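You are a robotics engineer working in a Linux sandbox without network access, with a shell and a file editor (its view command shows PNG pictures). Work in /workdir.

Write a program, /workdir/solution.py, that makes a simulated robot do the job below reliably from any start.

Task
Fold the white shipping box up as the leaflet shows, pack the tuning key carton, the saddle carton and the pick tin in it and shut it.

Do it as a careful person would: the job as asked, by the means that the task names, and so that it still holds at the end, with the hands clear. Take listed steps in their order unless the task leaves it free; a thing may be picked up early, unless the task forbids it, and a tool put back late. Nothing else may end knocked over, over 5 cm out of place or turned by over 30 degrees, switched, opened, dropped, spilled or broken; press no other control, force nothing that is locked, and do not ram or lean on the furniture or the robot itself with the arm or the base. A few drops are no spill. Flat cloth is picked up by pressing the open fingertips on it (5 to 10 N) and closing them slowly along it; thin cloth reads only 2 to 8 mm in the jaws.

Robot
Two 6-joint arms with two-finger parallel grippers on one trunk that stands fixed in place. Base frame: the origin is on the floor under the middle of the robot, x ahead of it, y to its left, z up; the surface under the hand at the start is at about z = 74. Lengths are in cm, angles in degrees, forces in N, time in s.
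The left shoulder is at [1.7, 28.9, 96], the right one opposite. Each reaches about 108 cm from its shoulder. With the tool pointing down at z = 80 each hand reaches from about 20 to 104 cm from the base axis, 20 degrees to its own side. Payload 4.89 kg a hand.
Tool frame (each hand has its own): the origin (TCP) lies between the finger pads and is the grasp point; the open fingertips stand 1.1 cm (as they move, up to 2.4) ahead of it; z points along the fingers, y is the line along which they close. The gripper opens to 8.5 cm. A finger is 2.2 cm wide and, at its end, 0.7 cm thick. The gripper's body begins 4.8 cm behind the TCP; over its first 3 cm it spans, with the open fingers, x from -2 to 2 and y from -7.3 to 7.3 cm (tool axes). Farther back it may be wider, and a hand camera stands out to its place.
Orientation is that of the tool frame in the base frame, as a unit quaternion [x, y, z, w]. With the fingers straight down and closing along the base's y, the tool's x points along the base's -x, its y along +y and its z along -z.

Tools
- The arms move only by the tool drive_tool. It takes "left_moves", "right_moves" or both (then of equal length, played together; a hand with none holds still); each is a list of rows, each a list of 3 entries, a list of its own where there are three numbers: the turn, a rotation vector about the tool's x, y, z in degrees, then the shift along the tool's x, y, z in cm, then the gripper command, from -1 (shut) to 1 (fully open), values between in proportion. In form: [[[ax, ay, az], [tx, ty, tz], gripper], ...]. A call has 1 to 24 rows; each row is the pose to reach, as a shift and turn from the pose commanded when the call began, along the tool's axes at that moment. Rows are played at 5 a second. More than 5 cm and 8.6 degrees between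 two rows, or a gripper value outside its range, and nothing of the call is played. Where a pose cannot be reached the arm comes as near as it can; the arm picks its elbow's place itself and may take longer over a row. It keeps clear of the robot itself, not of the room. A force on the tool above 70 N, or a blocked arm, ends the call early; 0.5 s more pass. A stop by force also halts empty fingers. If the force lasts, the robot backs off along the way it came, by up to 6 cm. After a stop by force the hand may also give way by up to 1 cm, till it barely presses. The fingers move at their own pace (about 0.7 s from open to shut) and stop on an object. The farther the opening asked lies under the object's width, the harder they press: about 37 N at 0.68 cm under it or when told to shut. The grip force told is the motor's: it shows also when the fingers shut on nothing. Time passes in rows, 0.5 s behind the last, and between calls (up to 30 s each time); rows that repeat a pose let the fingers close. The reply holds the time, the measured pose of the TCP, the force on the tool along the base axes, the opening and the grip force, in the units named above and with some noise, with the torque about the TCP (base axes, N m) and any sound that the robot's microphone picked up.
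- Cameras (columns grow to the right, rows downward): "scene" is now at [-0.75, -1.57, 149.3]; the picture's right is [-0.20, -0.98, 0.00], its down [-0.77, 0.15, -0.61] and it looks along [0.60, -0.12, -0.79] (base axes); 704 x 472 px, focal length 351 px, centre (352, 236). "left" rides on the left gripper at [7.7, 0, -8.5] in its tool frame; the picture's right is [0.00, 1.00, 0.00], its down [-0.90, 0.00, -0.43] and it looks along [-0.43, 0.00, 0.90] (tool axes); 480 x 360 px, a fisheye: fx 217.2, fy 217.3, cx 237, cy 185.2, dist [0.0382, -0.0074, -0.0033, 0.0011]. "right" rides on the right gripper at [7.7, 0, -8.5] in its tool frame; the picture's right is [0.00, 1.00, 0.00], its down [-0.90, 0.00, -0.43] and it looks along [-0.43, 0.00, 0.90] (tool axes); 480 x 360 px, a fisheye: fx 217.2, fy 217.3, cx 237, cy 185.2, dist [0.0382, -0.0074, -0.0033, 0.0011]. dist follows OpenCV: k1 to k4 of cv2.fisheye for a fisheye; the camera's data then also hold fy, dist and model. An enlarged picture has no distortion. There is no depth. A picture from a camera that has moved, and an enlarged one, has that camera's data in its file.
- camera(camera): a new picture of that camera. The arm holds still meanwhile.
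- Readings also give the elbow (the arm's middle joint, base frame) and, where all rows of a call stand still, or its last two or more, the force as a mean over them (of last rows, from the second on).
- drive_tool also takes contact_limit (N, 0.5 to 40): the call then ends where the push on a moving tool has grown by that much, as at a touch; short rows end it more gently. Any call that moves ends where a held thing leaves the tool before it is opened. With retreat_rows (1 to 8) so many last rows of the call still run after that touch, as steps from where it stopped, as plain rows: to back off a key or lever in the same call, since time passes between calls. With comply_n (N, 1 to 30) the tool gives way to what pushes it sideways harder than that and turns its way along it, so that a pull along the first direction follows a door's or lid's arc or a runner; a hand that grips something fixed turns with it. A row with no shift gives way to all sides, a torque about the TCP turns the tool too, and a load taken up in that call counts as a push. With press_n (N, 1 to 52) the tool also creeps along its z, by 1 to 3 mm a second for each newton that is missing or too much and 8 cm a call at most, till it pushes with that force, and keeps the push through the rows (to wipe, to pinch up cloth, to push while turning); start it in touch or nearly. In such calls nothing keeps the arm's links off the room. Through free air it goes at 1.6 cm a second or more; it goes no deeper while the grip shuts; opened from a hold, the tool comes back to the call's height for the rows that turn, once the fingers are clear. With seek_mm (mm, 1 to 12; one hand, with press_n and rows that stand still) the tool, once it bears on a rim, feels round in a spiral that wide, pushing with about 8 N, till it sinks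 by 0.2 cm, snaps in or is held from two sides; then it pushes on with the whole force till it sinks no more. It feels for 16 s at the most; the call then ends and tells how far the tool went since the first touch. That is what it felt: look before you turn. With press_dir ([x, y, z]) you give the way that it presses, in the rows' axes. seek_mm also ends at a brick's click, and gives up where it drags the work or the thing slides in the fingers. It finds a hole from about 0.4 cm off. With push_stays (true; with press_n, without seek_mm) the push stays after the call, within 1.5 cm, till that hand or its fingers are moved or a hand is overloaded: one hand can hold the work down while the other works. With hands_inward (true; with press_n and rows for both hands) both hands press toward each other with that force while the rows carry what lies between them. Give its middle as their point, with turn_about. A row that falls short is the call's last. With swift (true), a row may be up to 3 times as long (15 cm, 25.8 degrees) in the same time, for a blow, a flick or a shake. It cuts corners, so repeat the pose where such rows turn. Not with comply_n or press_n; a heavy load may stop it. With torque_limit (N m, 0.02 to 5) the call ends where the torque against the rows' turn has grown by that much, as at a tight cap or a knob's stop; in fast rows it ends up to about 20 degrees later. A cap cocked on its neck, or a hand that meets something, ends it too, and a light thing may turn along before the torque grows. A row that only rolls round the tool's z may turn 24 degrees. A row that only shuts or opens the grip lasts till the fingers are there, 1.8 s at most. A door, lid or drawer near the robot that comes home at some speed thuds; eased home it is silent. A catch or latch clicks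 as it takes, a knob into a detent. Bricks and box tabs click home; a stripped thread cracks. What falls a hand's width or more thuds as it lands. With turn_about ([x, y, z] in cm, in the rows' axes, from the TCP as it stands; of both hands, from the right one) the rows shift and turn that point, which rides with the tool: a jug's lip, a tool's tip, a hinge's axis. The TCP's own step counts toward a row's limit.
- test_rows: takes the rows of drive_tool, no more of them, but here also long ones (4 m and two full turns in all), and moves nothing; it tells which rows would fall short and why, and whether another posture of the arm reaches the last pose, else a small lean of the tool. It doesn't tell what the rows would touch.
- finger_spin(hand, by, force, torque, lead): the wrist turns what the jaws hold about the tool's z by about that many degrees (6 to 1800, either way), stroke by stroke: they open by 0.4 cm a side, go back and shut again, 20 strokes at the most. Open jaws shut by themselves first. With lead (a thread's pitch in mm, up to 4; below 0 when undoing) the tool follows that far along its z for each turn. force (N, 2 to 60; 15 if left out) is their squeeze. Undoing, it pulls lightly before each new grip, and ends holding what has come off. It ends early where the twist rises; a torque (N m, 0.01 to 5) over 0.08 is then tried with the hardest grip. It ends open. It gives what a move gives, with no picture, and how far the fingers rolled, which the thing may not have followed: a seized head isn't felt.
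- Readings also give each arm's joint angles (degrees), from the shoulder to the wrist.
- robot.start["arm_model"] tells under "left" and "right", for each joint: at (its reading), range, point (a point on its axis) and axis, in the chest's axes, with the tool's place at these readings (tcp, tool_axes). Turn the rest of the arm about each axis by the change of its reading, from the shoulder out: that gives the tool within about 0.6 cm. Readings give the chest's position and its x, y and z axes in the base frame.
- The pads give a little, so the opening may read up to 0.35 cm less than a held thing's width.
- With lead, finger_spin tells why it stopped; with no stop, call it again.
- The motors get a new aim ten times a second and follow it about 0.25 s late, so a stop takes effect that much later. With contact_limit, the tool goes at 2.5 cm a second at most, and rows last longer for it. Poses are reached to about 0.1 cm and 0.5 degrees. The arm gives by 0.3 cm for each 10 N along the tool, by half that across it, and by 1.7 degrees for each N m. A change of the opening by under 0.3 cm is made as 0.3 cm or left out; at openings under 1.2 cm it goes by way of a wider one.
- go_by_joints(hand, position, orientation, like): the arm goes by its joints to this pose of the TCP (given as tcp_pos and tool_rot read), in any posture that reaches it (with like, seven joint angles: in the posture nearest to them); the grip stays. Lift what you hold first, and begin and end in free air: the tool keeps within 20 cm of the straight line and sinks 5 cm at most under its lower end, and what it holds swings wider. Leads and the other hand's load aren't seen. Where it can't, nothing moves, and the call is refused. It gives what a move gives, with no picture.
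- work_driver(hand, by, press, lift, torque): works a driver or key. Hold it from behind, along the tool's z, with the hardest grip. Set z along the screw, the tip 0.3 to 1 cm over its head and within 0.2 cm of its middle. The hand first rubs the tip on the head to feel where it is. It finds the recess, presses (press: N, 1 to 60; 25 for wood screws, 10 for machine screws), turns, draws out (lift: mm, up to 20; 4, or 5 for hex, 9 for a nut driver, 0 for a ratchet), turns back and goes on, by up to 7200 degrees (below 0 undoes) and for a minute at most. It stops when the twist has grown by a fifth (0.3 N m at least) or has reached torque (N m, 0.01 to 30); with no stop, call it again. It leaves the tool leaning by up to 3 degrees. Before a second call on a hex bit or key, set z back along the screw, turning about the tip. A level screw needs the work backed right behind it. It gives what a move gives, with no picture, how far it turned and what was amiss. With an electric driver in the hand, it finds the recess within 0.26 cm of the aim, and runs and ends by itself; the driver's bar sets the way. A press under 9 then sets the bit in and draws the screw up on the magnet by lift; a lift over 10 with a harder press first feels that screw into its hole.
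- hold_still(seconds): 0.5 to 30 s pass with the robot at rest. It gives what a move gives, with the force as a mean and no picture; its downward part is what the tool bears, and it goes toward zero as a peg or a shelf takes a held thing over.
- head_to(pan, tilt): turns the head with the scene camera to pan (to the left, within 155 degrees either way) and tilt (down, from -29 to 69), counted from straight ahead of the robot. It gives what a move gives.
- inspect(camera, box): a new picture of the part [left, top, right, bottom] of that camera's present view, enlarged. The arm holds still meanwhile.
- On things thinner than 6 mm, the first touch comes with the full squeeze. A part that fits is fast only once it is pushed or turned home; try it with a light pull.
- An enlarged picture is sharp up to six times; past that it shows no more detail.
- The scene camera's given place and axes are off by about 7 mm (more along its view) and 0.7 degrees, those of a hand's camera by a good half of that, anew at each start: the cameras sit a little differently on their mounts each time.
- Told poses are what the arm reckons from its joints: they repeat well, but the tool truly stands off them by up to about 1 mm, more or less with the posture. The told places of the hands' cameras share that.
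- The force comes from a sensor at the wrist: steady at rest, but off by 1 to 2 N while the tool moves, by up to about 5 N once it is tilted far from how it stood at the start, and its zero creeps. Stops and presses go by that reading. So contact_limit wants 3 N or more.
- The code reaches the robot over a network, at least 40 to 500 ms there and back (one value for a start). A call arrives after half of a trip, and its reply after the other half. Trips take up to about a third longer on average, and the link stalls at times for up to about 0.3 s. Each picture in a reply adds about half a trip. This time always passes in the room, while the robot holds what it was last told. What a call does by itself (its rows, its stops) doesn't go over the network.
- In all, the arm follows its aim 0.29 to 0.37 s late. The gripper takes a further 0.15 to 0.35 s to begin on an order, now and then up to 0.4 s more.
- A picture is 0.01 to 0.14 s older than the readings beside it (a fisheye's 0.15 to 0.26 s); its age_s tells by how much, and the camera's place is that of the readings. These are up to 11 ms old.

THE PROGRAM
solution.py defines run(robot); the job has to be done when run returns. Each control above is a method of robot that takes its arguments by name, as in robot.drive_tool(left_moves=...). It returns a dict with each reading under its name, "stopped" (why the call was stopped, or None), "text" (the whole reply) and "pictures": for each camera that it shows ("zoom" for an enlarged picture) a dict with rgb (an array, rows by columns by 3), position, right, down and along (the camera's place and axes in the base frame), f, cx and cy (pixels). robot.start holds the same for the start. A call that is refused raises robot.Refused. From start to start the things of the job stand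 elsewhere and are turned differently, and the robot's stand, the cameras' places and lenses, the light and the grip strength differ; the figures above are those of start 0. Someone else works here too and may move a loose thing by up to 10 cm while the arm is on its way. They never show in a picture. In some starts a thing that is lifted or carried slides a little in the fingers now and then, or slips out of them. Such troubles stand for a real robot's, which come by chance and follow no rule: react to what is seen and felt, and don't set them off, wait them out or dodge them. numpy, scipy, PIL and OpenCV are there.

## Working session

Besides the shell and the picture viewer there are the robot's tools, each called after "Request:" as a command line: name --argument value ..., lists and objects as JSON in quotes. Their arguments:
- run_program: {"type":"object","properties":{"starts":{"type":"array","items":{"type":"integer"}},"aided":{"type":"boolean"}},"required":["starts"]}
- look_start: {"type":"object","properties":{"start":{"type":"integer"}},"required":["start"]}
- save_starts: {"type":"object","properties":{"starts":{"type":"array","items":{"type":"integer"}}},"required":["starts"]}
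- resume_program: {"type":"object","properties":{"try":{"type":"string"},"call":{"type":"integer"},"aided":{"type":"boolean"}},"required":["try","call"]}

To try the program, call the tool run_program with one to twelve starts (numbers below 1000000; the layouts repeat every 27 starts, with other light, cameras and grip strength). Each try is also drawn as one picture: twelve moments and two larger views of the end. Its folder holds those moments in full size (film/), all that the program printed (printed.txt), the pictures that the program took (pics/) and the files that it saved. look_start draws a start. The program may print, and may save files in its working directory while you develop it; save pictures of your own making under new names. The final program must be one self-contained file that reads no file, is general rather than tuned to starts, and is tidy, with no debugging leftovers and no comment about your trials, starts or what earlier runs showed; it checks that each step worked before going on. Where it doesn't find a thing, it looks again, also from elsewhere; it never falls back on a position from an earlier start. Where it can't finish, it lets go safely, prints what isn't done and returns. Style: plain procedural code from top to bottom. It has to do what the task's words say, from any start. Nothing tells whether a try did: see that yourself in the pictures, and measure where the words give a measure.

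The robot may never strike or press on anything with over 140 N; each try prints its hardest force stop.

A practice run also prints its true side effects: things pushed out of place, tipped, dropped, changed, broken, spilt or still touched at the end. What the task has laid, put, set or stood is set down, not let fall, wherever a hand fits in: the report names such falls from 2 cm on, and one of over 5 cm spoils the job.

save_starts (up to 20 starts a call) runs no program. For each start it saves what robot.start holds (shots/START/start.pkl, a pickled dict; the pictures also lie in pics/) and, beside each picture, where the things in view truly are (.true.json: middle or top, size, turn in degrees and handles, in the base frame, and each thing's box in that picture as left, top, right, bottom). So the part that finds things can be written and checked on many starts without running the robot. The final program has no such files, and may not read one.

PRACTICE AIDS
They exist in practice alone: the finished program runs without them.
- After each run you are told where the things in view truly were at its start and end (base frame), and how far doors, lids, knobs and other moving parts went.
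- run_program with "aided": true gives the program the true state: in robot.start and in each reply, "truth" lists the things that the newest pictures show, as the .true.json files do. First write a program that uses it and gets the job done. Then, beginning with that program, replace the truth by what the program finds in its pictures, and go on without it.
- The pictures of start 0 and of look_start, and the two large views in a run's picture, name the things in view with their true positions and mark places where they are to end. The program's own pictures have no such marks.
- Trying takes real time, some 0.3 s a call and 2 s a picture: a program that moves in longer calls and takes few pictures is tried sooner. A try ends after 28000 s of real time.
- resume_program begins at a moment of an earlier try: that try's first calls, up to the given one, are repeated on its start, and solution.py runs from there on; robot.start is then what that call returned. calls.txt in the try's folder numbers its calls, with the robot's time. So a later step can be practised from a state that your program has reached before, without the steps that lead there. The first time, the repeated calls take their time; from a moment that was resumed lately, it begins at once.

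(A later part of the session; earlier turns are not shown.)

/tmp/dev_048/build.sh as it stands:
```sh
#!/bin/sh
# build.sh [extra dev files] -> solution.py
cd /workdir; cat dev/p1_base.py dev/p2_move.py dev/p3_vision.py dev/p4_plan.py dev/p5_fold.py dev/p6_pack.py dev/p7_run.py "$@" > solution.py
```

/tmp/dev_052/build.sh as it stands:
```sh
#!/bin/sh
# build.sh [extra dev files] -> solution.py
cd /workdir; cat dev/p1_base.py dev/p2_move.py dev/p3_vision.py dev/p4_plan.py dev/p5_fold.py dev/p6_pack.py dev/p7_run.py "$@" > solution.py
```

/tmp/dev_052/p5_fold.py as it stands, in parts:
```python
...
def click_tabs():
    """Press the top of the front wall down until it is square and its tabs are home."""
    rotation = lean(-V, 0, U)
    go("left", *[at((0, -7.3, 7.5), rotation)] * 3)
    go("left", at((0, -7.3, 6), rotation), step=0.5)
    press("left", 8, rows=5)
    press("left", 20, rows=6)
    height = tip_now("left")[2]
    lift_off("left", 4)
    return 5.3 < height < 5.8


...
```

View /workdir/runs/052_start42/film.png

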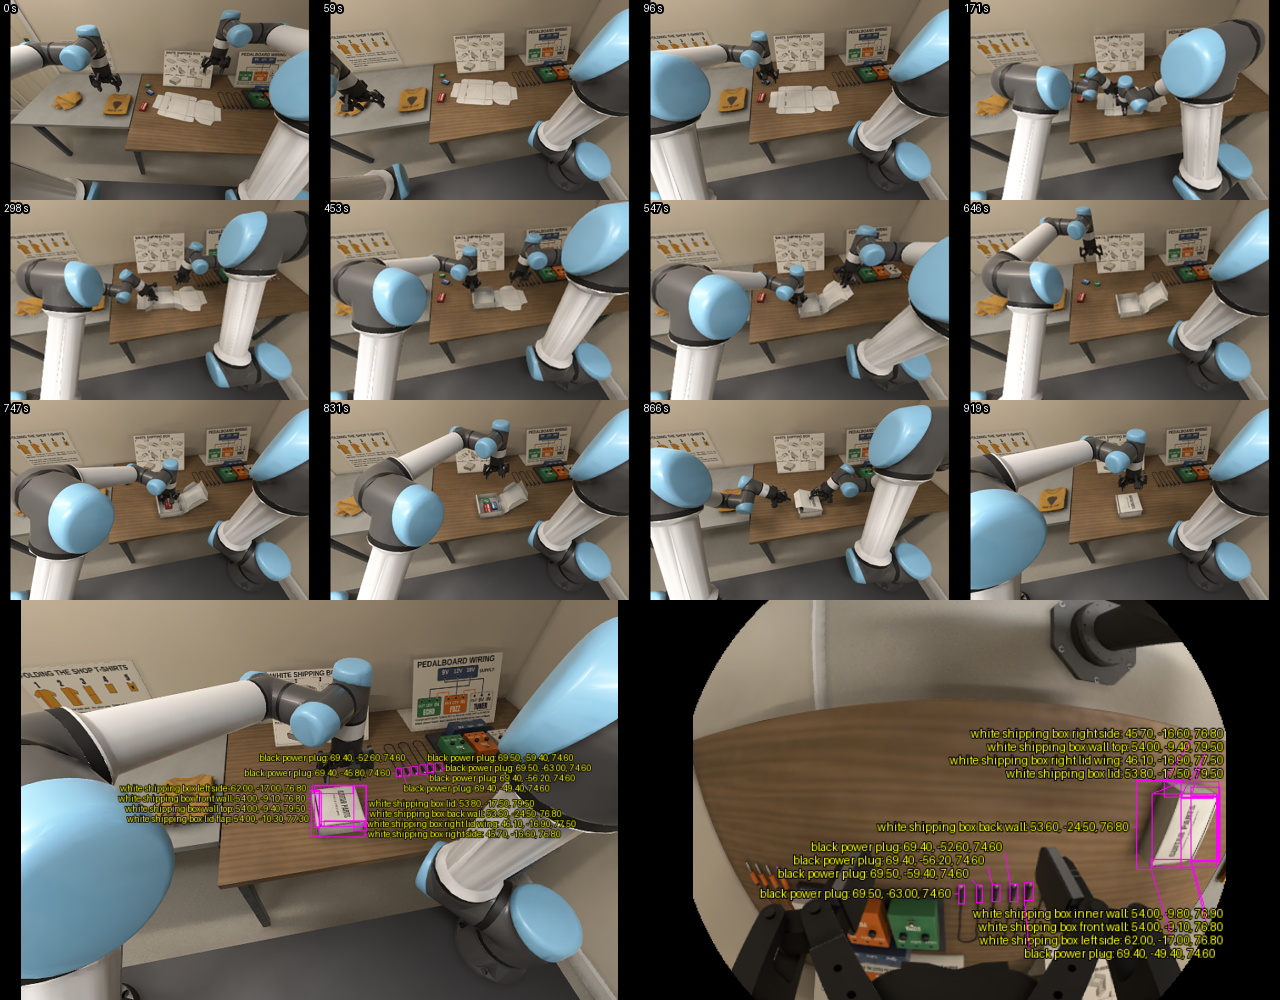

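```bash
cd /workdir; sed -i 's/    press("left", 20, rows=6)/    press("left", 23, rows=6)/' dev/p5_fold.py; dev/build.sh dev/hook.py; python3 -m pyflakes solution.py 2>/dev/null | head
```

```text
(no output)
```

Request:
run_program --starts '[44,45,46,48,49,50,51,52,29,35,64,27]'

```text
start 44: the program crashed; ended at 5 s after 3 calls; force stops 0; side effects: none; picture: runs/053_start44/film.png
truly, at the start (base frame, cm): white shipping box middle [54.5, -10.5, 74.1], turned -168.0 degrees; tuning key carton middle [61.2, 12.5, 75.2], turned -171.0 degrees; white shipping box inside top [54.5, -10.6, 74.3], turned -168.0 degrees; saddle carton middle [89.4, 9.6, 75.0], turned -143.0 degrees; pick tin middle [74.9, 10.5, 74.9], turned -127.0 degrees; white shipping box lid middle [58.8, -30.1, 74.1], turned to 0.0 degrees (shut 90.0, open 0.0); white shipping box left lid wing middle [68.4, -28.4, 74.1], turned to 0.0 degrees (shut 90.0, open 0.0); white shipping box back wall middle [56.7, -20.6, 74.1], turned to -0.0 degrees (shut 90.0, open 0.0); folded yellow t-shirt middle [60.2, 30.5, 77.1], turned -89.0 degrees; white shipping box left back ear middle [67.2, -18.2, 74.1], turned to 0.0 degrees (shut 90.0, open 0.0); white shipping box lid flap middle [60.8, -39.3, 74.1], turned to 0.0 degrees (shut 90.0, open 0.0); white shipping box right lid wing middle [49.4, -32.5, 74.1], turned to 0.0 degrees (shut 90.0, open 0.0); box leaflet middle [86.8, -26.2, 87.3], turned -99.0 degrees; folded yellow t-shirt middle [60.5, 30.9, 75.0], turned -91.0 degrees; white shipping box right back ear middle [46.1, -22.8, 74.1], turned to 0.0 degrees (shut 90.0, open 0.0); white shipping box left side middle [65.1, -8.2, 74.1], turned to -0.0 degrees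 (shut 90.0, open 0.0)
truly, at the end (base frame, cm): white shipping box middle [54.5, -10.5, 74.1], turned -168.0 degrees; tuning key carton middle [61.2, 12.5, 75.2], turned -171.0 degrees; white shipping box inside top [54.5, -10.6, 74.3], turned -168.0 degrees; saddle carton middle [89.4, 9.6, 75.0], turned -143.0 degrees; pick tin middle [74.9, 10.5, 74.9], turned -127.0 degrees; folded yellow t-shirt middle [60.2, 30.5, 77.1], turned -89.0 degrees; black power plug middle [59.4, -64.4, 74.6], turned -90.0 degrees; black power plug middle [59.4, -61.2, 74.6], turned -90.0 degrees; black power plug middle [59.4, -68.0, 74.6], turned -90.0 degrees; folded yellow t-shirt middle [60.5, 30.9, 75.0], turned -91.0 degrees; black power plug middle [59.4, -57.6, 74.6], turned -90.0 degrees; black power plug middle [59.4, -54.4, 74.6], turned -90.0 degrees; black power plug middle [59.4, -50.8, 74.6], turned -90.0 degrees; black power lead middle [69.9, -66.2, 74.3]; black power lead middle [69.9, -59.4, 74.3]; black power lead middle [69.9, -52.6, 74.3]
truly, parts that move: white shipping box lid turns from 90 (shut) to 0 (open) degrees: 0 at the start, 0 to 0 on the way, 0 at the end; white shipping box left lid wing turns from 90 (shut) to 0 (open) degrees: 0 at the start, 0 to 0 on the way, 0 at the end; white shipping box back wall turns from 90 (shut) to 0 (open) degrees: -0 at the start, -0 to -0 on the way, -0 at the end; white shipping box left back ear turns from 90 (shut) to 0 (open) degrees: 0 at the start, 0 to 0 on the way, 0 at the end; white shipping box lid flap turns from 90 (shut) to 0 (open) degrees: 0 at the start, 0 to 0 on the way, 0 at the end; white shipping box right lid wing turns from 90 (shut) to 0 (open) degrees: 0 at the start, 0 to 0 on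 the way, 0 at the end; white shipping box right back ear turns from 90 (shut) to 0 (open) degrees: 0 at the start, 0 to 0 on the way, 0 at the end; white shipping box left side turns from 90 (shut) to 0 (open) degrees: -0 at the start, -0 to -0 on the way, -0 at the end
Traceback (most recent call last):
  File "solution.py", line 1521, in run
    def run(robot): _run(_Robot(robot))
                    ~~~~^^^^^^^^^^^^^^^
  File "solution.py", line 1429, in run
    steps[0][1]()
    ~~~~~~~~~~~^^
  File "solution.py", line 1384, in survey
    calibrate_cameras()
    ~~~~~~~~~~~~~~~~~^^
  File "solution.py", line 1484, in calibrate_cameras
    _cal();print(f"[{S['robot'].n}] calibrated",S['box'],wrapped(S['box']-_tb()) if T else '',*S['fix'].values())
    ~~~~^^
  File "solution.py", line 468, in calibrate_cameras
    find_blank()
    ~~~~~~~~~~^^
  File "solution.py", line 458, in find_blank
    S["box"] = fit_box(lying(BLANK), pictures, rough)[0]
               ~~~~~~~^^^^^^^^^^^^^^^^^^^^^^^^^^^^^^^
  File "solution.py", line 1471, in fit_box
    r=_fit_box(*a);S['sup']=r[2];S.setdefault('fits',[]).append(f'{apart(r[0],S["box"]):.1f}/{r[1]}/{r[2]:.0f}');return r
                                                                              ~^^^^^^^
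KeyError: 'box'

start 45: the program crashed; ended at 6 s after 3 calls; force stops 0; side effects: none; picture: runs/053_start45/film.png
truly, at the start (base frame, cm): white shipping box middle [59.6, -17.7, 74.1], turned 154.0 degrees; tuning key carton middle [45.7, 8.3, 75.2], turned -152.0 degrees; white shipping box inside top [59.5, -17.8, 74.3], turned 154.0 degrees; saddle carton middle [55.9, 7.7, 75.0], turned -47.0 degrees; pick tin middle [68.3, 5.4, 74.9], turned 166.0 degrees; white shipping box right side middle [49.9, -12.9, 74.1], turned to -0.0 degrees (shut 90.0, open 0.0); white shipping box right back ear middle [45.4, -22.1, 74.1], turned to 0.0 degrees (shut 90.0, open 0.0); white shipping box back wall middle [55.0, -26.9, 74.1], turned to -0.0 degrees (shut 90.0, open 0.0); folded yellow t-shirt middle [55.2, 30.5, 77.1], turned -89.0 degrees; folded yellow t-shirt middle [55.5, 30.9, 75.0], turned -91.0 degrees; white shipping box right front ear middle [54.4, -3.7, 74.1], turned to -0.0 degrees (shut 90.0, open 0.0); white shipping box right lid wing middle [41.8, -31.7, 74.1], turned to 0.0 degrees (shut 90.0, open 0.0); white shipping box front wall middle [64.1, -8.4, 74.1], turned to -0.0 degrees (shut 90.0, open 0.0); white shipping box lid middle [50.7, -35.7, 74.1], turned to 0.0 degrees (shut 90.0, open 0.0); white shipping box left side middle [69.3, -22.4, 74.1], turned to -0.0 degrees (shut 90.0, open 0.0); white shipping box left back ear middle [64.8, -31.6, 74.1], turned to 0.0 degrees (shut 90.0, open 0.0)
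truly, at the end (base frame, cm): white shipping box middle [59.6, -17.7, 74.1], turned 154.0 degrees; tuning key carton middle [45.7, 8.3, 75.2], turned -152.0 degrees; white shipping box inside top [59.5, -17.8, 74.3], turned 154.0 degrees; saddle carton middle [55.9, 7.7, 75.0], turned -47.0 degrees; pick tin middle [68.3, 5.4, 74.9], turned 166.0 degrees; folded yellow t-shirt middle [55.2, 30.5, 77.1], turned -89.0 degrees; black power plug middle [54.4, -64.4, 74.6], turned -90.0 degrees; black power plug middle [54.4, -61.2, 74.6], turned -90.0 degrees; black power plug middle [54.4, -68.0, 74.6], turned -90.0 degrees; black power plug middle [54.4, -57.6, 74.6], turned -90.0 degrees; folded yellow t-shirt middle [55.5, 30.9, 75.0], turned -91.0 degrees; black power plug middle [54.4, -54.4, 74.6], turned -90.0 degrees; black power plug middle [54.4, -50.8, 74.6], turned -90.0 degrees; white shipping box lid flap middle [46.6, -44.1, 74.1], turned to 0.0 degrees (shut 90.0, open 0.0); black power lead middle [64.9, -66.2, 74.3]; black power lead middle [64.9, -59.4, 74.3]
truly, parts that move: white shipping box right side turns from 90 (shut) to 0 (open) degrees: -0 at the start, -0 to -0 on the way, -0 at the end; white shipping box right back ear turns from 90 (shut) to 0 (open) degrees: 0 at the start, 0 to 0 on the way, 0 at the end; white shipping box back wall turns from 90 (shut) to 0 (open) degrees: -0 at the start, -0 to -0 on the way, -0 at the end; white shipping box right front ear turns from 90 (shut) to 0 (open) degrees: -0 at the start, -0 to -0 on the way, -0 at the end; white shipping box right lid wing turns from 90 (shut) to 0 (open) degrees: 0 at the start, 0 to 0 on the way, 0 at the end; white shipping box front wall turns from 90 (shut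) to 0 (open) degrees: -0 at the start, -0 to -0 on the way, -0 at the end; white shipping box lid turns from 90 (shut) to 0 (open) degrees: 0 at the start, 0 to 0 on the way, 0 at the end; white shipping box left side turns from 90 (shut) to 0 (open) degrees: -0 at the start, -0 to -0 on the way, -0 at the end
Traceback (most recent call last):
  File "solution.py", line 1521, in run
    def run(robot): _run(_Robot(robot))
                    ~~~~^^^^^^^^^^^^^^^
  File "solution.py", line 1429, in run
    steps[0][1]()
    ~~~~~~~~~~~^^
  File "solution.py", line 1384, in survey
    calibrate_cameras()
    ~~~~~~~~~~~~~~~~~^^
  File "solution.py", line 1484, in calibrate_cameras
    _cal();print(f"[{S['robot'].n}] calibrated",S['box'],wrapped(S['box']-_tb()) if T else '',*S['fix'].values())
    ~~~~^^
  File "solution.py", line 468, in calibrate_cameras
    find_blank()
    ~~~~~~~~~~^^
  File "solution.py", line 458, in find_blank
    S["box"] = fit_box(lying(BLANK), pictures, rough)[0]
               ~~~~~~~^^^^^^^^^^^^^^^^^^^^^^^^^^^^^^^
  File "solution.py", line 1471, in fit_box
    r=_fit_box(*a);S['sup']=r[2];S.setdefault('fits',[]).append(f'{apart(r[0],S["box"]):.1f}/{r[1]}/{r[2]:.0f}');return r
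                                                                              ~^^^^^^^
KeyError: 'box'

start 46: the program crashed; ended at 6 s after 3 calls; force stops 0; side effects: none; picture: runs/053_start46/film.png
truly, at the start (base frame, cm): white shipping box middle [61.4, -8.5, 74.1], turned 179.0 degrees; tuning key carton middle [74.6, 21.7, 75.2], turned -102.0 degrees; white shipping box inside top [61.4, -8.7, 74.3], turned 179.0 degrees; saddle carton middle [43.8, 9.9, 75.0], turned 65.0 degrees; pick tin middle [55.0, 15.8, 74.9], turned -12.0 degrees; white shipping box right back ear middle [50.4, -18.6, 74.1], turned to 0.0 degrees (shut 90.0, open 0.0); white shipping box right side middle [50.6, -8.4, 74.1], turned to -0.0 degrees (shut 90.0, open 0.0); white shipping box back wall middle [61.2, -18.9, 74.1], turned to -0.0 degrees (shut 90.0, open 0.0); folded yellow t-shirt middle [55.2, 35.5, 77.1], turned -89.0 degrees; folded yellow t-shirt middle [55.5, 35.9, 75.0], turned -91.0 degrees; white shipping box right lid wing middle [51.3, -28.8, 74.1], turned to 0.0 degrees (shut 90.0, open 0.0); white shipping box lid middle [61.1, -28.7, 74.1], turned to 0.0 degrees (shut 90.0, open 0.0); white shipping box right front ear middle [50.8, 1.9, 74.1], turned to -0.0 degrees (shut 90.0, open 0.0); white shipping box front wall middle [61.6, 1.8, 74.1], turned to -0.0 degrees (shut 90.0, open 0.0); white shipping box left back ear middle [72.0, -19.0, 74.1], turned to 0.0 degrees (shut 90.0, open 0.0); white shipping box left side middle [72.2, -8.7, 74.1], turned to -0.0 degrees (shut 90.0, open 0.0)
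truly, at the end (base frame, cm): white shipping box middle [61.4, -8.5, 74.1], turned 179.0 degrees; tuning key carton middle [74.6, 21.7, 75.2], turned -102.0 degrees; white shipping box inside top [61.4, -8.7, 74.3], turned 179.0 degrees; saddle carton middle [43.8, 9.9, 75.0], turned 65.0 degrees; pick tin middle [55.0, 15.8, 74.9], turned -12.0 degrees; folded yellow t-shirt middle [55.2, 35.5, 77.1], turned -89.0 degrees; folded yellow t-shirt middle [55.5, 35.9, 75.0], turned -91.0 degrees; black power plug middle [54.4, -63.0, 74.6], turned -90.0 degrees; black power plug middle [54.4, -59.4, 74.6], turned -90.0 degrees; black power plug middle [54.4, -56.2, 74.6], turned -90.0 degrees; black power plug middle [54.4, -52.6, 74.6], turned -90.0 degrees; black power plug middle [54.4, -49.4, 74.6], turned -90.0 degrees; black power plug middle [54.4, -45.8, 74.6], turned -90.0 degrees; black power lead middle [64.9, -61.2, 74.3]; black power lead middle [64.9, -54.4, 74.3]; black power lead middle [64.9, -47.6, 74.3]
truly, parts that move: white shipping box right back ear turns from 90 (shut) to 0 (open) degrees: 0 at the start, 0 to 0 on the way, 0 at the end; white shipping box right side turns from 90 (shut) to 0 (open) degrees: -0 at the start, -0 to -0 on the way, -0 at the end; white shipping box back wall turns from 90 (shut) to 0 (open) degrees: -0 at the start, -0 to -0 on the way, -0 at the end; white shipping box right lid wing turns from 90 (shut) to 0 (open) degrees: 0 at the start, 0 to 0 on the way, 0 at the end; white shipping box lid turns from 90 (shut) to 0 (open) degrees: 0 at the start, 0 to 0 on the way, 0 at the end; white shipping box right front ear turns from 90 (shut) to 0 (open) degrees: -0 at the start, -0 to -0 on the way, -0 at the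 end; white shipping box front wall turns from 90 (shut) to 0 (open) degrees: -0 at the start, -0 to -0 on the way, -0 at the end; white shipping box left back ear turns from 90 (shut) to 0 (open) degrees: 0 at the start, 0 to 0 on the way, 0 at the end
Traceback (most recent call last):
  File "solution.py", line 1521, in run
    def run(robot): _run(_Robot(robot))
                    ~~~~^^^^^^^^^^^^^^^
  File "solution.py", line 1429, in run
    steps[0][1]()
    ~~~~~~~~~~~^^
  File "solution.py", line 1384, in survey
    calibrate_cameras()
    ~~~~~~~~~~~~~~~~~^^
  File "solution.py", line 1484, in calibrate_cameras
    _cal();print(f"[{S['robot'].n}] calibrated",S['box'],wrapped(S['box']-_tb()) if T else '',*S['fix'].values())
    ~~~~^^
  File "solution.py", line 468, in calibrate_cameras
    find_blank()
    ~~~~~~~~~~^^
  File "solution.py", line 458, in find_blank
    S["box"] = fit_box(lying(BLANK), pictures, rough)[0]
               ~~~~~~~^^^^^^^^^^^^^^^^^^^^^^^^^^^^^^^
  File "solution.py", line 1471, in fit_box
    r=_fit_box(*a);S['sup']=r[2];S.setdefault('fits',[]).append(f'{apart(r[0],S["box"]):.1f}/{r[1]}/{r[2]:.0f}');return r
                                                                              ~^^^^^^^
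KeyError: 'box'

start 48: the program crashed; ended at 5 s after 3 calls; force stops 0; side effects: none; picture: runs/053_start48/film.png
truly, at the start (base frame, cm): white shipping box middle [70.4, -1.0, 74.1], turned 169.0 degrees; tuning key carton middle [69.1, 21.9, 75.2], turned -164.0 degrees; white shipping box inside top [70.4, -1.2, 74.3], turned 169.0 degrees; saddle carton middle [81.5, 23.0, 75.0], turned -125.0 degrees; pick tin middle [95.6, 14.5, 74.9], turned 67.0 degrees; white shipping box right lid wing middle [57.0, -19.2, 74.1], turned to 0.0 degrees (shut 90.0, open 0.0); white shipping box right back ear middle [57.8, -9.0, 74.1], turned to 0.0 degrees (shut 90.0, open 0.0); white shipping box lid middle [66.6, -20.7, 74.1], turned to 0.0 degrees (shut 90.0, open 0.0); white shipping box lid flap middle [64.8, -29.9, 74.1], turned to 0.0 degrees (shut 90.0, open 0.0); white shipping box back wall middle [68.4, -11.1, 74.1], turned to 0.0 degrees (shut 90.0, open 0.0); folded yellow t-shirt middle [65.2, 40.5, 77.1], turned -89.0 degrees; white shipping box right side middle [59.8, 1.1, 74.1], turned to -0.0 degrees (shut 90.0, open 0.0); folded yellow t-shirt middle [65.5, 40.9, 75.0], turned -91.0 degrees; white shipping box left lid wing middle [76.0, -22.9, 74.1], turned to 0.0 degrees (shut 90.0, open 0.0); black power plug middle [64.4, -40.8, 74.6], turned -90.0 degrees; black power plug middle [64.4, -44.4, 74.6], turned -90.0 degrees
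truly, at the end (base frame, cm): white shipping box middle [70.4, -1.0, 74.1], turned 169.0 degrees; tuning key carton middle [69.1, 21.9, 75.2], turned -164.0 degrees; white shipping box inside top [70.4, -1.2, 74.3], turned 169.0 degrees; saddle carton middle [81.5, 23.0, 75.0], turned -125.0 degrees; pick tin middle [95.6, 14.5, 74.9], turned 67.0 degrees; folded yellow t-shirt middle [65.2, 40.5, 77.1], turned -89.0 degrees; folded yellow t-shirt middle [65.5, 40.9, 75.0], turned -91.0 degrees; black power plug middle [64.4, -58.0, 74.6], turned -90.0 degrees; black power plug middle [64.4, -54.4, 74.6], turned -90.0 degrees; black power plug middle [64.4, -51.2, 74.6], turned -90.0 degrees; black power plug middle [64.4, -47.6, 74.6], turned -90.0 degrees; black power plug middle [64.4, -44.4, 74.6], turned -90.0 degrees; black power plug middle [64.4, -40.8, 74.6], turned -90.0 degrees; black power lead middle [74.9, -56.2, 74.3]; white shipping box right front ear middle [61.8, 11.1, 74.1], turned to -0.0 degrees (shut 90.0, open 0.0); black power lead middle [74.9, -49.4, 74.3]
truly, parts that move: white shipping box right lid wing turns from 90 (shut) to 0 (open) degrees: 0 at the start, 0 to 0 on the way, 0 at the end; white shipping box right back ear turns from 90 (shut) to 0 (open) degrees: 0 at the start, 0 to 0 on the way, 0 at the end; white shipping box lid turns from 90 (shut) to 0 (open) degrees: 0 at the start, 0 to 0 on the way, 0 at the end; white shipping box lid flap turns from 90 (shut) to 0 (open) degrees: 0 at the start, 0 to 0 on the way, 0 at the end; white shipping box back wall turns from 90 (shut) to 0 (open) degrees: 0 at the start, 0 to 0 on the way, 0 at the end; white shipping box right side turns from 90 (shut) to 0 (open) degrees: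 -0 at the start, -0 to -0 on the way, -0 at the end; white shipping box left lid wing turns from 90 (shut) to 0 (open) degrees: 0 at the start, 0 to 0 on the way, 0 at the end; white shipping box right front ear turns from 90 (shut) to 0 (open) degrees: -0 at the start, -0 to -0 on the way, -0 at the end
Traceback (most recent call last):
  File "solution.py", line 1521, in run
    def run(robot): _run(_Robot(robot))
                    ~~~~^^^^^^^^^^^^^^^
  File "solution.py", line 1429, in run
    steps[0][1]()
    ~~~~~~~~~~~^^
  File "solution.py", line 1384, in survey
    calibrate_cameras()
    ~~~~~~~~~~~~~~~~~^^
  File "solution.py", line 1484, in calibrate_cameras
    _cal();print(f"[{S['robot'].n}] calibrated",S['box'],wrapped(S['box']-_tb()) if T else '',*S['fix'].values())
    ~~~~^^
  File "solution.py", line 468, in calibrate_cameras
    find_blank()
    ~~~~~~~~~~^^
  File "solution.py", line 458, in find_blank
    S["box"] = fit_box(lying(BLANK), pictures, rough)[0]
               ~~~~~~~^^^^^^^^^^^^^^^^^^^^^^^^^^^^^^^
  File "solution.py", line 1471, in fit_box
    r=_fit_box(*a);S['sup']=r[2];S.setdefault('fits',[]).append(f'{apart(r[0],S["box"]):.1f}/{r[1]}/{r[2]:.0f}');return r
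                                                                              ~^^^^^^^
KeyError: 'box'

start 49: the program crashed; ended at 5 s after 3 calls; force stops 0; side effects: none; picture: runs/053_start49/film.png
truly, at the start (base frame, cm): white shipping box middle [56.2, -13.5, 74.1], turned 126.0 degrees; tuning key carton middle [41.4, 12.2, 75.2], turned -39.0 degrees; white shipping box inside top [56.1, -13.6, 74.3], turned 126.0 degrees; saddle carton middle [66.2, 9.3, 75.0], turned 69.0 degrees; pick tin middle [79.4, 6.8, 74.9], turned 106.0 degrees; folded yellow t-shirt middle [55.2, 30.5, 77.1], turned -89.0 degrees; folded yellow t-shirt middle [55.5, 30.9, 75.0], turned -91.0 degrees; white shipping box right front ear middle [58.1, 1.3, 74.1], turned to -0.0 degrees (shut 90.0, open 0.0); box leaflet middle [87.4, -26.7, 87.3], turned -95.0 degrees; black power lead middle [64.9, -52.6, 74.3]; white shipping box right side middle [49.8, -4.8, 74.1], turned to -0.0 degrees (shut 90.0, open 0.0); black power plug middle [54.4, -50.8, 74.6], turned -90.0 degrees; white shipping box left side middle [62.7, -22.2, 74.1], turned to -0.0 degrees (shut 90.0, open 0.0); white shipping box left back ear middle [54.4, -28.3, 74.1], turned to 0.0 degrees (shut 90.0, open 0.0); black power lead middle [64.9, -59.4, 74.3]; black power plug middle [54.4, -54.4, 74.6], turned -90.0 degrees
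truly, at the end (base frame, cm): white shipping box middle [56.2, -13.5, 74.1], turned 126.0 degrees; tuning key carton middle [41.4, 12.2, 75.2], turned -39.0 degrees; white shipping box inside top [56.1, -13.6, 74.3], turned 126.0 degrees; saddle carton middle [66.2, 9.3, 75.0], turned 69.0 degrees; pick tin middle [79.4, 6.8, 74.9], turned 106.0 degrees; folded yellow t-shirt middle [55.2, 30.5, 77.1], turned -89.0 degrees; black power plug middle [54.4, -64.4, 74.6], turned -90.0 degrees; black power plug middle [54.4, -61.2, 74.6], turned -90.0 degrees; black power plug middle [54.4, -68.0, 74.6], turned -90.0 degrees; black power plug middle [54.4, -57.6, 74.6], turned -90.0 degrees; folded yellow t-shirt middle [55.5, 30.9, 75.0], turned -91.0 degrees; black power plug middle [54.4, -54.4, 74.6], turned -90.0 degrees; black power plug middle [54.4, -50.8, 74.6], turned -90.0 degrees; black power lead middle [64.9, -66.2, 74.3]; black power lead middle [64.9, -59.4, 74.3]; black power lead middle [64.9, -52.6, 74.3]
truly, parts that move: white shipping box right front ear turns from 90 (shut) to 0 (open) degrees: -0 at the start, -0 to -0 on the way, -0 at the end; white shipping box right side turns from 90 (shut) to 0 (open) degrees: -0 at the start, -0 to -0 on the way, -0 at the end; white shipping box left side turns from 90 (shut) to 0 (open) degrees: -0 at the start, -0 to -0 on the way, -0 at the end; white shipping box left back ear turns from 90 (shut) to 0 (open) degrees: 0 at the start, 0 to 0 on the way, 0 at the end
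Traceback (most recent call last):
  File "solution.py", line 1521, in run
    def run(robot): _run(_Robot(robot))
                    ~~~~^^^^^^^^^^^^^^^
  File "solution.py", line 1429, in run
    steps[0][1]()
    ~~~~~~~~~~~^^
  File "solution.py", line 1384, in survey
    calibrate_cameras()
    ~~~~~~~~~~~~~~~~~^^
  File "solution.py", line 1484, in calibrate_cameras
    _cal();print(f"[{S['robot'].n}] calibrated",S['box'],wrapped(S['box']-_tb()) if T else '',*S['fix'].values())
    ~~~~^^
  File "solution.py", line 468, in calibrate_cameras
    find_blank()
    ~~~~~~~~~~^^
  File "solution.py", line 458, in find_blank
    S["box"] = fit_box(lying(BLANK), pictures, rough)[0]
               ~~~~~~~^^^^^^^^^^^^^^^^^^^^^^^^^^^^^^^
  File "solution.py", line 1471, in fit_box
    r=_fit_box(*a);S['sup']=r[2];S.setdefault('fits',[]).append(f'{apart(r[0],S["box"]):.1f}/{r[1]}/{r[2]:.0f}');return r
                                                                              ~^^^^^^^
KeyError: 'box'

start 50: the program crashed; ended at 5 s after 3 calls; force stops 0; side effects: none; picture: runs/053_start50/film.png
truly, at the start (base frame, cm): white shipping box middle [62.8, -17.7, 74.1], turned 122.0 degrees; tuning key carton middle [53.1, 1.6, 75.2], turned -160.0 degrees; white shipping box inside top [62.6, -17.8, 74.3], turned 122.0 degrees; saddle carton middle [90.0, -2.8, 75.0], turned -96.0 degrees; pick tin middle [80.8, 1.2, 74.9], turned -91.0 degrees; white shipping box left side middle [68.6, -26.8, 74.1], turned to -0.0 degrees (shut 90.0, open 0.0); white shipping box left back ear middle [59.9, -32.3, 74.1], turned to 0.0 degrees (shut 90.0, open 0.0); white shipping box back wall middle [54.1, -23.2, 74.1], turned to -0.0 degrees (shut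 90.0, open 0.0); white shipping box left front ear middle [77.2, -21.3, 74.1], turned to -0.0 degrees (shut 90.0, open 0.0); white shipping box left lid wing middle [50.7, -36.9, 74.1], turned to 0.0 degrees (shut 90.0, open 0.0); folded yellow t-shirt middle [70.2, 25.6, 77.1], turned -89.0 degrees; white shipping box front wall middle [71.5, -12.1, 74.1], turned to -0.0 degrees (shut 90.0, open 0.0); white shipping box lid middle [45.8, -28.5, 74.1], turned to 0.0 degrees (shut 90.0, open 0.0); white shipping box wall top middle [74.0, -10.5, 74.1], turned to -0.0 degrees (shut 90.0, open 0.0); folded yellow t-shirt middle [70.5, 26.0, 75.0], turned -91.0 degrees; white shipping box right side middle [57.0, -8.5, 74.1], turned to -0.0 degrees (shut 90.0, open 0.0)
truly, at the end (base frame, cm): white shipping box middle [62.8, -17.7, 74.1], turned 122.0 degrees; tuning key carton middle [53.1, 1.6, 75.2], turned -160.0 degrees; white shipping box inside top [62.6, -17.8, 74.3], turned 122.0 degrees; saddle carton middle [90.0, -2.8, 75.0], turned -96.0 degrees; pick tin middle [80.8, 1.2, 74.9], turned -91.0 degrees; folded yellow t-shirt middle [70.2, 25.6, 77.1], turned -89.0 degrees; black power plug middle [69.5, -62.6, 74.6], turned -90.0 degrees; black power plug middle [69.5, -66.2, 74.6], turned -90.0 degrees; black power plug middle [69.5, -59.4, 74.6], turned -90.0 degrees; black power plug middle [69.5, -69.4, 74.6], turned -90.0 degrees; black power plug middle [69.4, -55.8, 74.6], turned -90.0 degrees; black power plug middle [69.5, -73.0, 74.6], turned -90.0 degrees; white shipping box left lid wing middle [50.7, -36.9, 74.1], turned to 0.0 degrees (shut 90.0, open 0.0); folded yellow t-shirt middle [70.5, 26.0, 75.0], turned -91.0 degrees; white shipping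 box lid flap middle [37.9, -33.5, 74.1], turned to 0.0 degrees (shut 90.0, open 0.0); white shipping box lid middle [45.8, -28.5, 74.1], turned to 0.0 degrees (shut 90.0, open 0.0)
truly, parts that move: white shipping box left side turns from 90 (shut) to 0 (open) degrees: -0 at the start, -0 to -0 on the way, -0 at the end; white shipping box left back ear turns from 90 (shut) to 0 (open) degrees: 0 at the start, 0 to 0 on the way, 0 at the end; white shipping box back wall turns from 90 (shut) to 0 (open) degrees: -0 at the start, -0 to -0 on the way, -0 at the end; white shipping box left front ear turns from 90 (shut) to 0 (open) degrees: -0 at the start, -0 to -0 on the way, -0 at the end; white shipping box left lid wing turns from 90 (shut) to 0 (open) degrees: 0 at the start, 0 to 0 on the way, 0 at the end; white shipping box front wall turns from 90 (shut) to 0 (open) degrees: -0 at the start, -0 to -0 on the way, -0 at the end; white shipping box lid turns from 90 (shut) to 0 (open) degrees: 0 at the start, 0 to 0 on the way, 0 at the end; white shipping box wall top turns from 90 (shut) to 0 (open) degrees: -0 at the start, -0 to -0 on the way, -0 at the end
Traceback (most recent call last):
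  File "solution.py", line 1521, in run
    def run(robot): _run(_Robot(robot))
                    ~~~~^^^^^^^^^^^^^^^
  File "solution.py", line 1429, in run
    steps[0][1]()
    ~~~~~~~~~~~^^
  File "solution.py", line 1384, in survey
    calibrate_cameras()
    ~~~~~~~~~~~~~~~~~^^
  File "solution.py", line 1484, in calibrate_cameras
    _cal();print(f"[{S['robot'].n}] calibrated",S['box'],wrapped(S['box']-_tb()) if T else '',*S['fix'].values())
    ~~~~^^
  File "solution.py", line 468, in calibrate_cameras
    find_blank()
    ~~~~~~~~~~^^
  File "solution.py", line 458, in find_blank
    S["box"] = fit_box(lying(BLANK), pictures, rough)[0]
               ~~~~~~~^^^^^^^^^^^^^^^^^^^^^^^^^^^^^^^
  File "solution.py", line 1471, in fit_box
    r=_fit_box(*a);S['sup']=r[2];S.setdefault('fits',[]).append(f'{apart(r[0],S["box"]):.1f}/{r[1]}/{r[2]:.0f}');return r
                                                                              ~^^^^^^^
KeyError: 'box'

start 51: the program crashed; ended at 6 s after 3 calls; force stops 0; side effects: none; picture: runs/053_start51/film.png
truly, at the start (base frame, cm): white shipping box middle [59.7, -2.9, 74.1], turned -158.0 degrees; tuning key carton middle [71.1, 22.4, 75.2], turned 134.0 degrees; white shipping box inside top [59.8, -3.0, 74.3], turned -158.0 degrees; saddle carton middle [55.3, 22.9, 75.0], turned -41.0 degrees; pick tin middle [88.8, 18.0, 74.9], turned 92.0 degrees; folded yellow t-shirt middle [65.2, 40.5, 77.1], turned -89.0 degrees; folded yellow t-shirt middle [65.5, 40.9, 75.0], turned -91.0 degrees; white shipping box right side middle [49.7, -6.9, 74.1], turned to -0.0 degrees (shut 90.0, open 0.0); white shipping box right back ear middle [53.6, -16.4, 74.1], turned to 0.0 degrees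 (shut 90.0, open 0.0); white shipping box back wall middle [63.6, -12.4, 74.1], turned to -0.0 degrees (shut 90.0, open 0.0); white shipping box right front ear middle [45.9, 2.6, 74.1], turned to -0.0 degrees (shut 90.0, open 0.0); white shipping box right lid wing middle [58.5, -25.5, 74.1], turned to 0.0 degrees (shut 90.0, open 0.0); white shipping box front wall middle [55.8, 6.7, 74.1], turned to -0.0 degrees (shut 90.0, open 0.0); white shipping box lid middle [67.3, -21.5, 74.1], turned to 0.0 degrees (shut 90.0, open 0.0); white shipping box left side middle [69.8, 1.2, 74.1], turned to -0.0 degrees (shut 90.0, open 0.0); white shipping box left back ear middle [73.6, -8.3, 74.1], turned to 0.0 degrees (shut 90.0, open 0.0)
truly, at the end (base frame, cm): white shipping box middle [59.7, -2.9, 74.1], turned -158.0 degrees; tuning key carton middle [71.1, 22.4, 75.2], turned 134.0 degrees; white shipping box inside top [59.8, -3.0, 74.3], turned -158.0 degrees; saddle carton middle [55.3, 22.9, 75.0], turned -41.0 degrees; pick tin middle [88.8, 18.0, 74.9], turned 92.0 degrees; folded yellow t-shirt middle [65.2, 40.5, 77.1], turned -89.0 degrees; folded yellow t-shirt middle [65.5, 40.9, 75.0], turned -91.0 degrees; black power plug middle [64.4, -58.0, 74.6], turned -90.0 degrees; black power plug middle [64.4, -54.4, 74.6], turned -90.0 degrees; black power plug middle [64.4, -51.2, 74.6], turned -90.0 degrees; black power plug middle [64.4, -47.6, 74.6], turned -90.0 degrees; black power plug middle [64.4, -44.4, 74.6], turned -90.0 degrees; white shipping box inner wall middle [53.6, 12.2, 74.1], turned to -0.0 degrees (shut 90.0, open 0.0); black power plug middle [64.4, -40.8, 74.6], turned -90.0 degrees; white shipping box wall top middle [54.7, 9.5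, 74.1], turned to -0.0 degrees (shut 90.0, open 0.0); black power lead middle [74.9, -56.2, 74.3]
truly, parts that move: white shipping box right side turns from 90 (shut) to 0 (open) degrees: -0 at the start, -0 to -0 on the way, -0 at the end; white shipping box right back ear turns from 90 (shut) to 0 (open) degrees: 0 at the start, 0 to 0 on the way, 0 at the end; white shipping box back wall turns from 90 (shut) to 0 (open) degrees: -0 at the start, -0 to -0 on the way, -0 at the end; white shipping box right front ear turns from 90 (shut) to 0 (open) degrees: -0 at the start, -0 to -0 on the way, -0 at the end; white shipping box right lid wing turns from 90 (shut) to 0 (open) degrees: 0 at the start, 0 to 0 on the way, 0 at the end; white shipping box front wall turns from 90 (shut) to 0 (open) degrees: -0 at the start, -0 to -0 on the way, -0 at the end; white shipping box lid turns from 90 (shut) to 0 (open) degrees: 0 at the start, 0 to 0 on the way, 0 at the end; white shipping box left side turns from 90 (shut) to 0 (open) degrees: -0 at the start, -0 to -0 on the way, -0 at the end
Traceback (most recent call last):
  File "solution.py", line 1521, in run
    def run(robot): _run(_Robot(robot))
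                    ~~~~^^^^^^^^^^^^^^^
  File "solution.py", line 1429, in run
    steps[0][1]()
    ~~~~~~~~~~~^^
  File "solution.py", line 1384, in survey
    calibrate_cameras()
    ~~~~~~~~~~~~~~~~~^^
  File "solution.py", line 1484, in calibrate_cameras
    _cal();print(f"[{S['robot'].n}] calibrated",S['box'],wrapped(S['box']-_tb()) if T else '',*S['fix'].values())
    ~~~~^^
  File "solution.py", line 468, in calibrate_cameras
    find_blank()
    ~~~~~~~~~~^^
  File "solution.py", line 458, in find_blank
    S["box"] = fit_box(lying(BLANK), pictures, rough)[0]
               ~~~~~~~^^^^^^^^^^^^^^^^^^^^^^^^^^^^^^^
  File "solution.py", line 1471, in fit_box
    r=_fit_box(*a);S['sup']=r[2];S.setdefault('fits',[]).append(f'{apart(r[0],S["box"]):.1f}/{r[1]}/{r[2]:.0f}');return r
                                                                              ~^^^^^^^
KeyError: 'box'

start 52: the program crashed; ended at 5 s after 3 calls; force stops 0; side effects: none; picture: runs/053_start52/film.png
truly, at the start (base frame, cm): white shipping box middle [62.4, -5.5, 74.1], turned 153.0 degrees; tuning key carton middle [60.9, 19.1, 75.2], turned 23.0 degrees; white shipping box inside top [62.4, -5.6, 74.3], turned 153.0 degrees; saddle carton middle [89.6, 21.7, 75.0], turned -128.0 degrees; pick tin middle [79.1, 20.4, 74.9], turned 148.0 degrees; white shipping box back wall middle [57.7, -14.7, 74.1], turned to -0.0 degrees (shut 90.0, open 0.0); white shipping box left back ear middle [67.4, -19.5, 74.1], turned to 0.0 degrees (shut 90.0, open 0.0); white shipping box left side middle [72.1, -10.4, 74.1], turned to -0.0 degrees (shut 90.0, open 0.0); folded yellow t-shirt middle [60.2, 40.5, 77.1], turned -89.0 degrees; white shipping box lid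 middle [53.3, -23.4, 74.1], turned to 0.0 degrees (shut 90.0, open 0.0); white shipping box right back ear middle [48.2, -9.7, 74.1], turned to 0.0 degrees (shut 90.0, open 0.0); white shipping box right side middle [52.8, -0.5, 74.1], turned to -0.0 degrees (shut 90.0, open 0.0); folded yellow t-shirt middle [60.5, 40.9, 75.0], turned -91.0 degrees; white shipping box left lid wing middle [61.8, -28.1, 74.1], turned to 0.0 degrees (shut 90.0, open 0.0); white shipping box front wall middle [67.1, 3.8, 74.1], turned to -0.0 degrees (shut 90.0, open 0.0); white shipping box left front ear middle [76.7, -1.2, 74.1], turned to -0.0 degrees (shut 90.0, open 0.0)
truly, at the end (base frame, cm): white shipping box middle [62.4, -5.5, 74.1], turned 153.0 degrees; tuning key carton middle [60.9, 19.1, 75.2], turned 23.0 degrees; white shipping box inside top [62.4, -5.6, 74.3], turned 153.0 degrees; saddle carton middle [89.6, 21.7, 75.0], turned -128.0 degrees; pick tin middle [79.1, 20.4, 74.9], turned 148.0 degrees; folded yellow t-shirt middle [60.2, 40.5, 77.1], turned -89.0 degrees; folded yellow t-shirt middle [60.5, 40.9, 75.0], turned -91.0 degrees; black power plug middle [59.4, -58.0, 74.6], turned -90.0 degrees; black power plug middle [59.4, -54.4, 74.6], turned -90.0 degrees; black power plug middle [59.4, -51.2, 74.6], turned -90.0 degrees; black power plug middle [59.4, -47.6, 74.6], turned -90.0 degrees; black power plug middle [59.4, -44.4, 74.6], turned -90.0 degrees; black power plug middle [59.4, -40.8, 74.6], turned -90.0 degrees; black power lead middle [69.9, -56.2, 74.3]; black power lead middle [69.9, -49.4, 74.3]; white shipping box lid flap middle [49.1, -31.7, 74.1], turned to 0.0 degrees (shut 90.0, open 0.0)
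truly, parts that move: white shipping box back wall turns from 90 (shut) to 0 (open) degrees: -0 at the start, -0 to -0 on the way, -0 at the end; white shipping box left back ear turns from 90 (shut) to 0 (open) degrees: 0 at the start, 0 to 0 on the way, 0 at the end; white shipping box left side turns from 90 (shut) to 0 (open) degrees: -0 at the start, -0 to -0 on the way, -0 at the end; white shipping box lid turns from 90 (shut) to 0 (open) degrees: 0 at the start, 0 to 0 on the way, 0 at the end; white shipping box right back ear turns from 90 (shut) to 0 (open) degrees: 0 at the start, 0 to 0 on the way, 0 at the end; white shipping box right side turns from 90 (shut) to 0 (open) degrees: -0 at the start, -0 to -0 on the way, -0 at the end; white shipping box left lid wing turns from 90 (shut) to 0 (open) degrees: 0 at the start, 0 to 0 on the way, 0 at the end; white shipping box front wall turns from 90 (shut) to 0 (open) degrees: -0 at the start, -0 to -0 on the way, -0 at the end
Traceback (most recent call last):
  File "solution.py", line 1521, in run
    def run(robot): _run(_Robot(robot))
                    ~~~~^^^^^^^^^^^^^^^
  File "solution.py", line 1429, in run
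    steps[0][1]()
    ~~~~~~~~~~~^^
  File "solution.py", line 1384, in survey
    calibrate_cameras()
    ~~~~~~~~~~~~~~~~~^^
  File "solution.py", line 1484, in calibrate_cameras
    _cal();print(f"[{S['robot'].n}] calibrated",S['box'],wrapped(S['box']-_tb()) if T else '',*S['fix'].values())
    ~~~~^^
  File "solution.py", line 468, in calibrate_cameras
    find_blank()
    ~~~~~~~~~~^^
  File "solution.py", line 458, in find_blank
    S["box"] = fit_box(lying(BLANK), pictures, rough)[0]
               ~~~~~~~^^^^^^^^^^^^^^^^^^^^^^^^^^^^^^^
  File "solution.py", line 1471, in fit_box
    r=_fit_box(*a);S['sup']=r[2];S.setdefault('fits',[]).append(f'{apart(r[0],S["box"]):.1f}/{r[1]}/{r[2]:.0f}');return r
                                                                              ~^^^^^^^
KeyError: 'box'

start 29: the program crashed; ended at 5 s after 3 calls; force stops 0; side effects: none; picture: runs/053_start29/film.png
truly, at the start (base frame, cm): white shipping box middle [66.1, -17.9, 74.1], turned 49.0 degrees; tuning key carton middle [51.1, 11.8, 75.2], turned 18.0 degrees; white shipping box inside top [66.0, -17.8, 74.3], turned 49.0 degrees; saddle carton middle [84.1, 0.6, 75.0], turned 84.0 degrees; pick tin middle [78.1, 11.9, 74.9], turned 86.0 degrees; white shipping box left side middle [59.1, -26.1, 74.1], turned to -0.0 degrees (shut 90.0, open 0.0); white shipping box left front ear middle [66.9, -32.8, 74.1], turned to -0.0 degrees (shut 90.0, open 0.0); white shipping box left back ear middle [51.3, -19.4, 74.1], turned to 0.0 degrees (shut 90.0, open 0.0); folded yellow t-shirt middle [65.2, 30.5, 77.1], turned -89.0 degrees; white shipping box front wall middle [74.0, -24.6, 74.1], turned to -0.0 degrees (shut 90.0, open 0.0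); white shipping box back wall middle [58.3, -11.2, 74.1], turned to -0.0 degrees (shut 90.0, open 0.0); white shipping box wall top middle [76.2, -26.6, 74.1], turned to -0.0 degrees (shut 90.0, open 0.0); white shipping box right lid wing middle [57.0, 2.8, 74.1], turned to 0.0 degrees (shut 90.0, open 0.0); folded yellow t-shirt middle [65.5, 30.9, 75.0], turned -91.0 degrees; white shipping box inner wall middle [78.5, -28.5, 74.1], turned to -0.0 degrees (shut 90.0, open 0.0); white shipping box lid flap middle [43.8, 1.3, 74.1], turned to 0.0 degrees (shut 90.0, open 0.0)
truly, at the end (base frame, cm): white shipping box middle [66.1, -17.9, 74.1], turned 49.0 degrees; tuning key carton middle [51.1, 11.8, 75.2], turned 18.0 degrees; white shipping box inside top [66.0, -17.8, 74.3], turned 49.0 degrees; saddle carton middle [84.1, 0.6, 75.0], turned 84.0 degrees; pick tin middle [78.1, 11.9, 74.9], turned 86.0 degrees; folded yellow t-shirt middle [65.2, 30.5, 77.1], turned -89.0 degrees; black power plug middle [64.4, -64.4, 74.6], turned -90.0 degrees; folded yellow t-shirt middle [65.5, 30.9, 75.0], turned -91.0 degrees; black power plug middle [64.4, -61.2, 74.6], turned -90.0 degrees; black power plug middle [64.4, -68.0, 74.6], turned -90.0 degrees; black power plug middle [64.4, -57.6, 74.6], turned -90.0 degrees; black power plug middle [64.4, -54.4, 74.6], turned -90.0 degrees; black power plug middle [64.4, -50.8, 74.6], turned -90.0 degrees; black power lead middle [74.9, -66.2, 74.3]; black power lead middle [74.9, -59.4, 74.3]; black power lead middle [74.9, -52.6, 74.3]
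truly, parts that move: white shipping box left side turns from 90 (shut) to 0 (open) degrees: -0 at the start, -0 to -0 on the way, -0 at the end; white shipping box left front ear turns from 90 (shut) to 0 (open) degrees: -0 at the start, -0 to -0 on the way, -0 at the end; white shipping box left back ear turns from 90 (shut) to 0 (open) degrees: 0 at the start, 0 to 0 on the way, 0 at the end; white shipping box front wall turns from 90 (shut) to 0 (open) degrees: -0 at the start, -0 to -0 on the way, -0 at the end; white shipping box back wall turns from 90 (shut) to 0 (open) degrees: -0 at the start, -0 to -0 on the way, -0 at the end; white shipping box wall top turns from 90 (shut) to 0 (open) degrees: -0 at the start, -0 to -0 on the way, -0 at the end; white shipping box right lid wing turns from 90 (shut) to 0 (open) degrees: 0 at the start, 0 to 0 on the way, 0 at the end; white shipping box inner wall turns from 90 (shut) to 0 (open) degrees: -0 at the start, -0 to -0 on the way, -0 at the end
Traceback (most recent call last):
  File "solution.py", line 1521, in run
    def run(robot): _run(_Robot(robot))
                    ~~~~^^^^^^^^^^^^^^^
  File "solution.py", line 1429, in run
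    steps[0][1]()
    ~~~~~~~~~~~^^
  File "solution.py", line 1384, in survey
    calibrate_cameras()
    ~~~~~~~~~~~~~~~~~^^
  File "solution.py", line 1484, in calibrate_cameras
    _cal();print(f"[{S['robot'].n}] calibrated",S['box'],wrapped(S['box']-_tb()) if T else '',*S['fix'].values())
    ~~~~^^
  File "solution.py", line 468, in calibrate_cameras
    find_blank()
    ~~~~~~~~~~^^
  File "solution.py", line 458, in find_blank
    S["box"] = fit_box(lying(BLANK), pictures, rough)[0]
               ~~~~~~~^^^^^^^^^^^^^^^^^^^^^^^^^^^^^^^
  File "solution.py", line 1471, in fit_box
    r=_fit_box(*a);S['sup']=r[2];S.setdefault('fits',[]).append(f'{apart(r[0],S["box"]):.1f}/{r[1]}/{r[2]:.0f}');return r
                                                                              ~^^^^^^^
KeyError: 'box'

start 35: the program crashed; ended at 4 s after 3 calls; force stops 0; side effects: none; picture: runs/053_start35/film.png
truly, at the start (base frame, cm): white shipping box middle [68.1, -27.9, 74.1], turned 179.0 degrees; tuning key carton middle [50.2, -2.0, 75.2], turned 162.0 degrees; white shipping box inside top [68.1, -28.0, 74.3], turned 179.0 degrees; saddle carton middle [66.7, -1.0, 75.0], turned -142.0 degrees; pick tin middle [91.9, -2.4, 74.9], turned -28.0 degrees; folded yellow t-shirt middle [60.2, 20.5, 77.1], turned -89.0 degrees; folded yellow t-shirt middle [60.5, 20.9, 75.0], turned -91.0 degrees; white shipping box right back ear middle [57.1, -37.9, 74.1], turned to 0.0 degrees (shut 90.0, open 0.0); white shipping box back wall middle [67.9, -38.2, 74.1], turned to -0.0 degrees (shut 90.0, open 0.0); white shipping box right lid wing middle [58.0, -48.1, 74.1], turned to 0.0 degrees (shut 90.0, open 0.0); white shipping box lid middle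 [67.7, -48.0, 74.1], turned to 0.0 degrees (shut 90.0, open 0.0); white shipping box right side middle [57.3, -27.7, 74.1], turned to -0.0 degrees (shut 90.0, open 0.0); white shipping box left back ear middle [78.7, -38.3, 74.1], turned to 0.0 degrees (shut 90.0, open 0.0); white shipping box left lid wing middle [77.4, -48.5, 74.1], turned to 0.0 degrees (shut 90.0, open 0.0); white shipping box lid flap middle [67.5, -57.3, 74.1], turned to 0.0 degrees (shut 90.0, open 0.0); black power plug middle [59.4, -60.8, 74.6], turned -90.0 degrees
truly, at the end (base frame, cm): white shipping box middle [68.1, -27.9, 74.1], turned 179.0 degrees; tuning key carton middle [50.2, -2.0, 75.2], turned 162.0 degrees; white shipping box inside top [68.1, -28.0, 74.3], turned 179.0 degrees; saddle carton middle [66.7, -1.0, 75.0], turned -142.0 degrees; pick tin middle [91.9, -2.4, 74.9], turned -28.0 degrees; black power plug middle [59.4, -64.4, 74.6], turned -90.0 degrees; black power plug middle [59.4, -60.8, 74.6], turned -90.0 degrees; black power plug middle [59.4, -67.6, 74.6], turned -90.0 degrees; black power plug middle [59.4, -71.2, 74.6], turned -90.0 degrees; black power plug middle [59.4, -74.4, 74.6], turned -90.0 degrees; black power plug middle [59.4, -78.0, 74.6], turned -90.0 degrees; white shipping box right lid wing middle [58.0, -48.1, 74.1], turned to 0.0 degrees (shut 90.0, open 0.0); folded yellow t-shirt middle [60.2, 20.5, 77.1], turned -89.0 degrees; folded yellow t-shirt middle [60.5, 20.9, 75.0], turned -91.0 degrees; white shipping box lid flap middle [67.5, -57.3, 74.1], turned to 0.0 degrees (shut 90.0, open 0.0); black power lead middle [69.9, -62.6, 74.3]
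truly, parts that move: white shipping box right back ear turns from 90 (shut) to 0 (open) degrees: 0 at the start, 0 to 0 on the way, 0 at the end; white shipping box back wall turns from 90 (shut) to 0 (open) degrees: -0 at the start, -0 to -0 on the way, -0 at the end; white shipping box right lid wing turns from 90 (shut) to 0 (open) degrees: 0 at the start, 0 to 0 on the way, 0 at the end; white shipping box lid turns from 90 (shut) to 0 (open) degrees: 0 at the start, 0 to 0 on the way, 0 at the end; white shipping box right side turns from 90 (shut) to 0 (open) degrees: -0 at the start, -0 to -0 on the way, -0 at the end; white shipping box left back ear turns from 90 (shut) to 0 (open) degrees: 0 at the start, 0 to 0 on the way, 0 at the end; white shipping box left lid wing turns from 90 (shut) to 0 (open) degrees: 0 at the start, 0 to 0 on the way, 0 at the end; white shipping box lid flap turns from 90 (shut) to 0 (open) degrees: 0 at the start, 0 to 0 on the way, 0 at the end
Traceback (most recent call last):
  File "solution.py", line 1521, in run
    def run(robot): _run(_Robot(robot))
                    ~~~~^^^^^^^^^^^^^^^
  File "solution.py", line 1429, in run
    steps[0][1]()
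    ~~~~~~~~~~~^^
  File "solution.py", line 1384, in survey
    calibrate_cameras()
    ~~~~~~~~~~~~~~~~~^^
  File "solution.py", line 1484, in calibrate_cameras
    _cal();print(f"[{S['robot'].n}] calibrated",S['box'],wrapped(S['box']-_tb()) if T else '',*S['fix'].values())
    ~~~~^^
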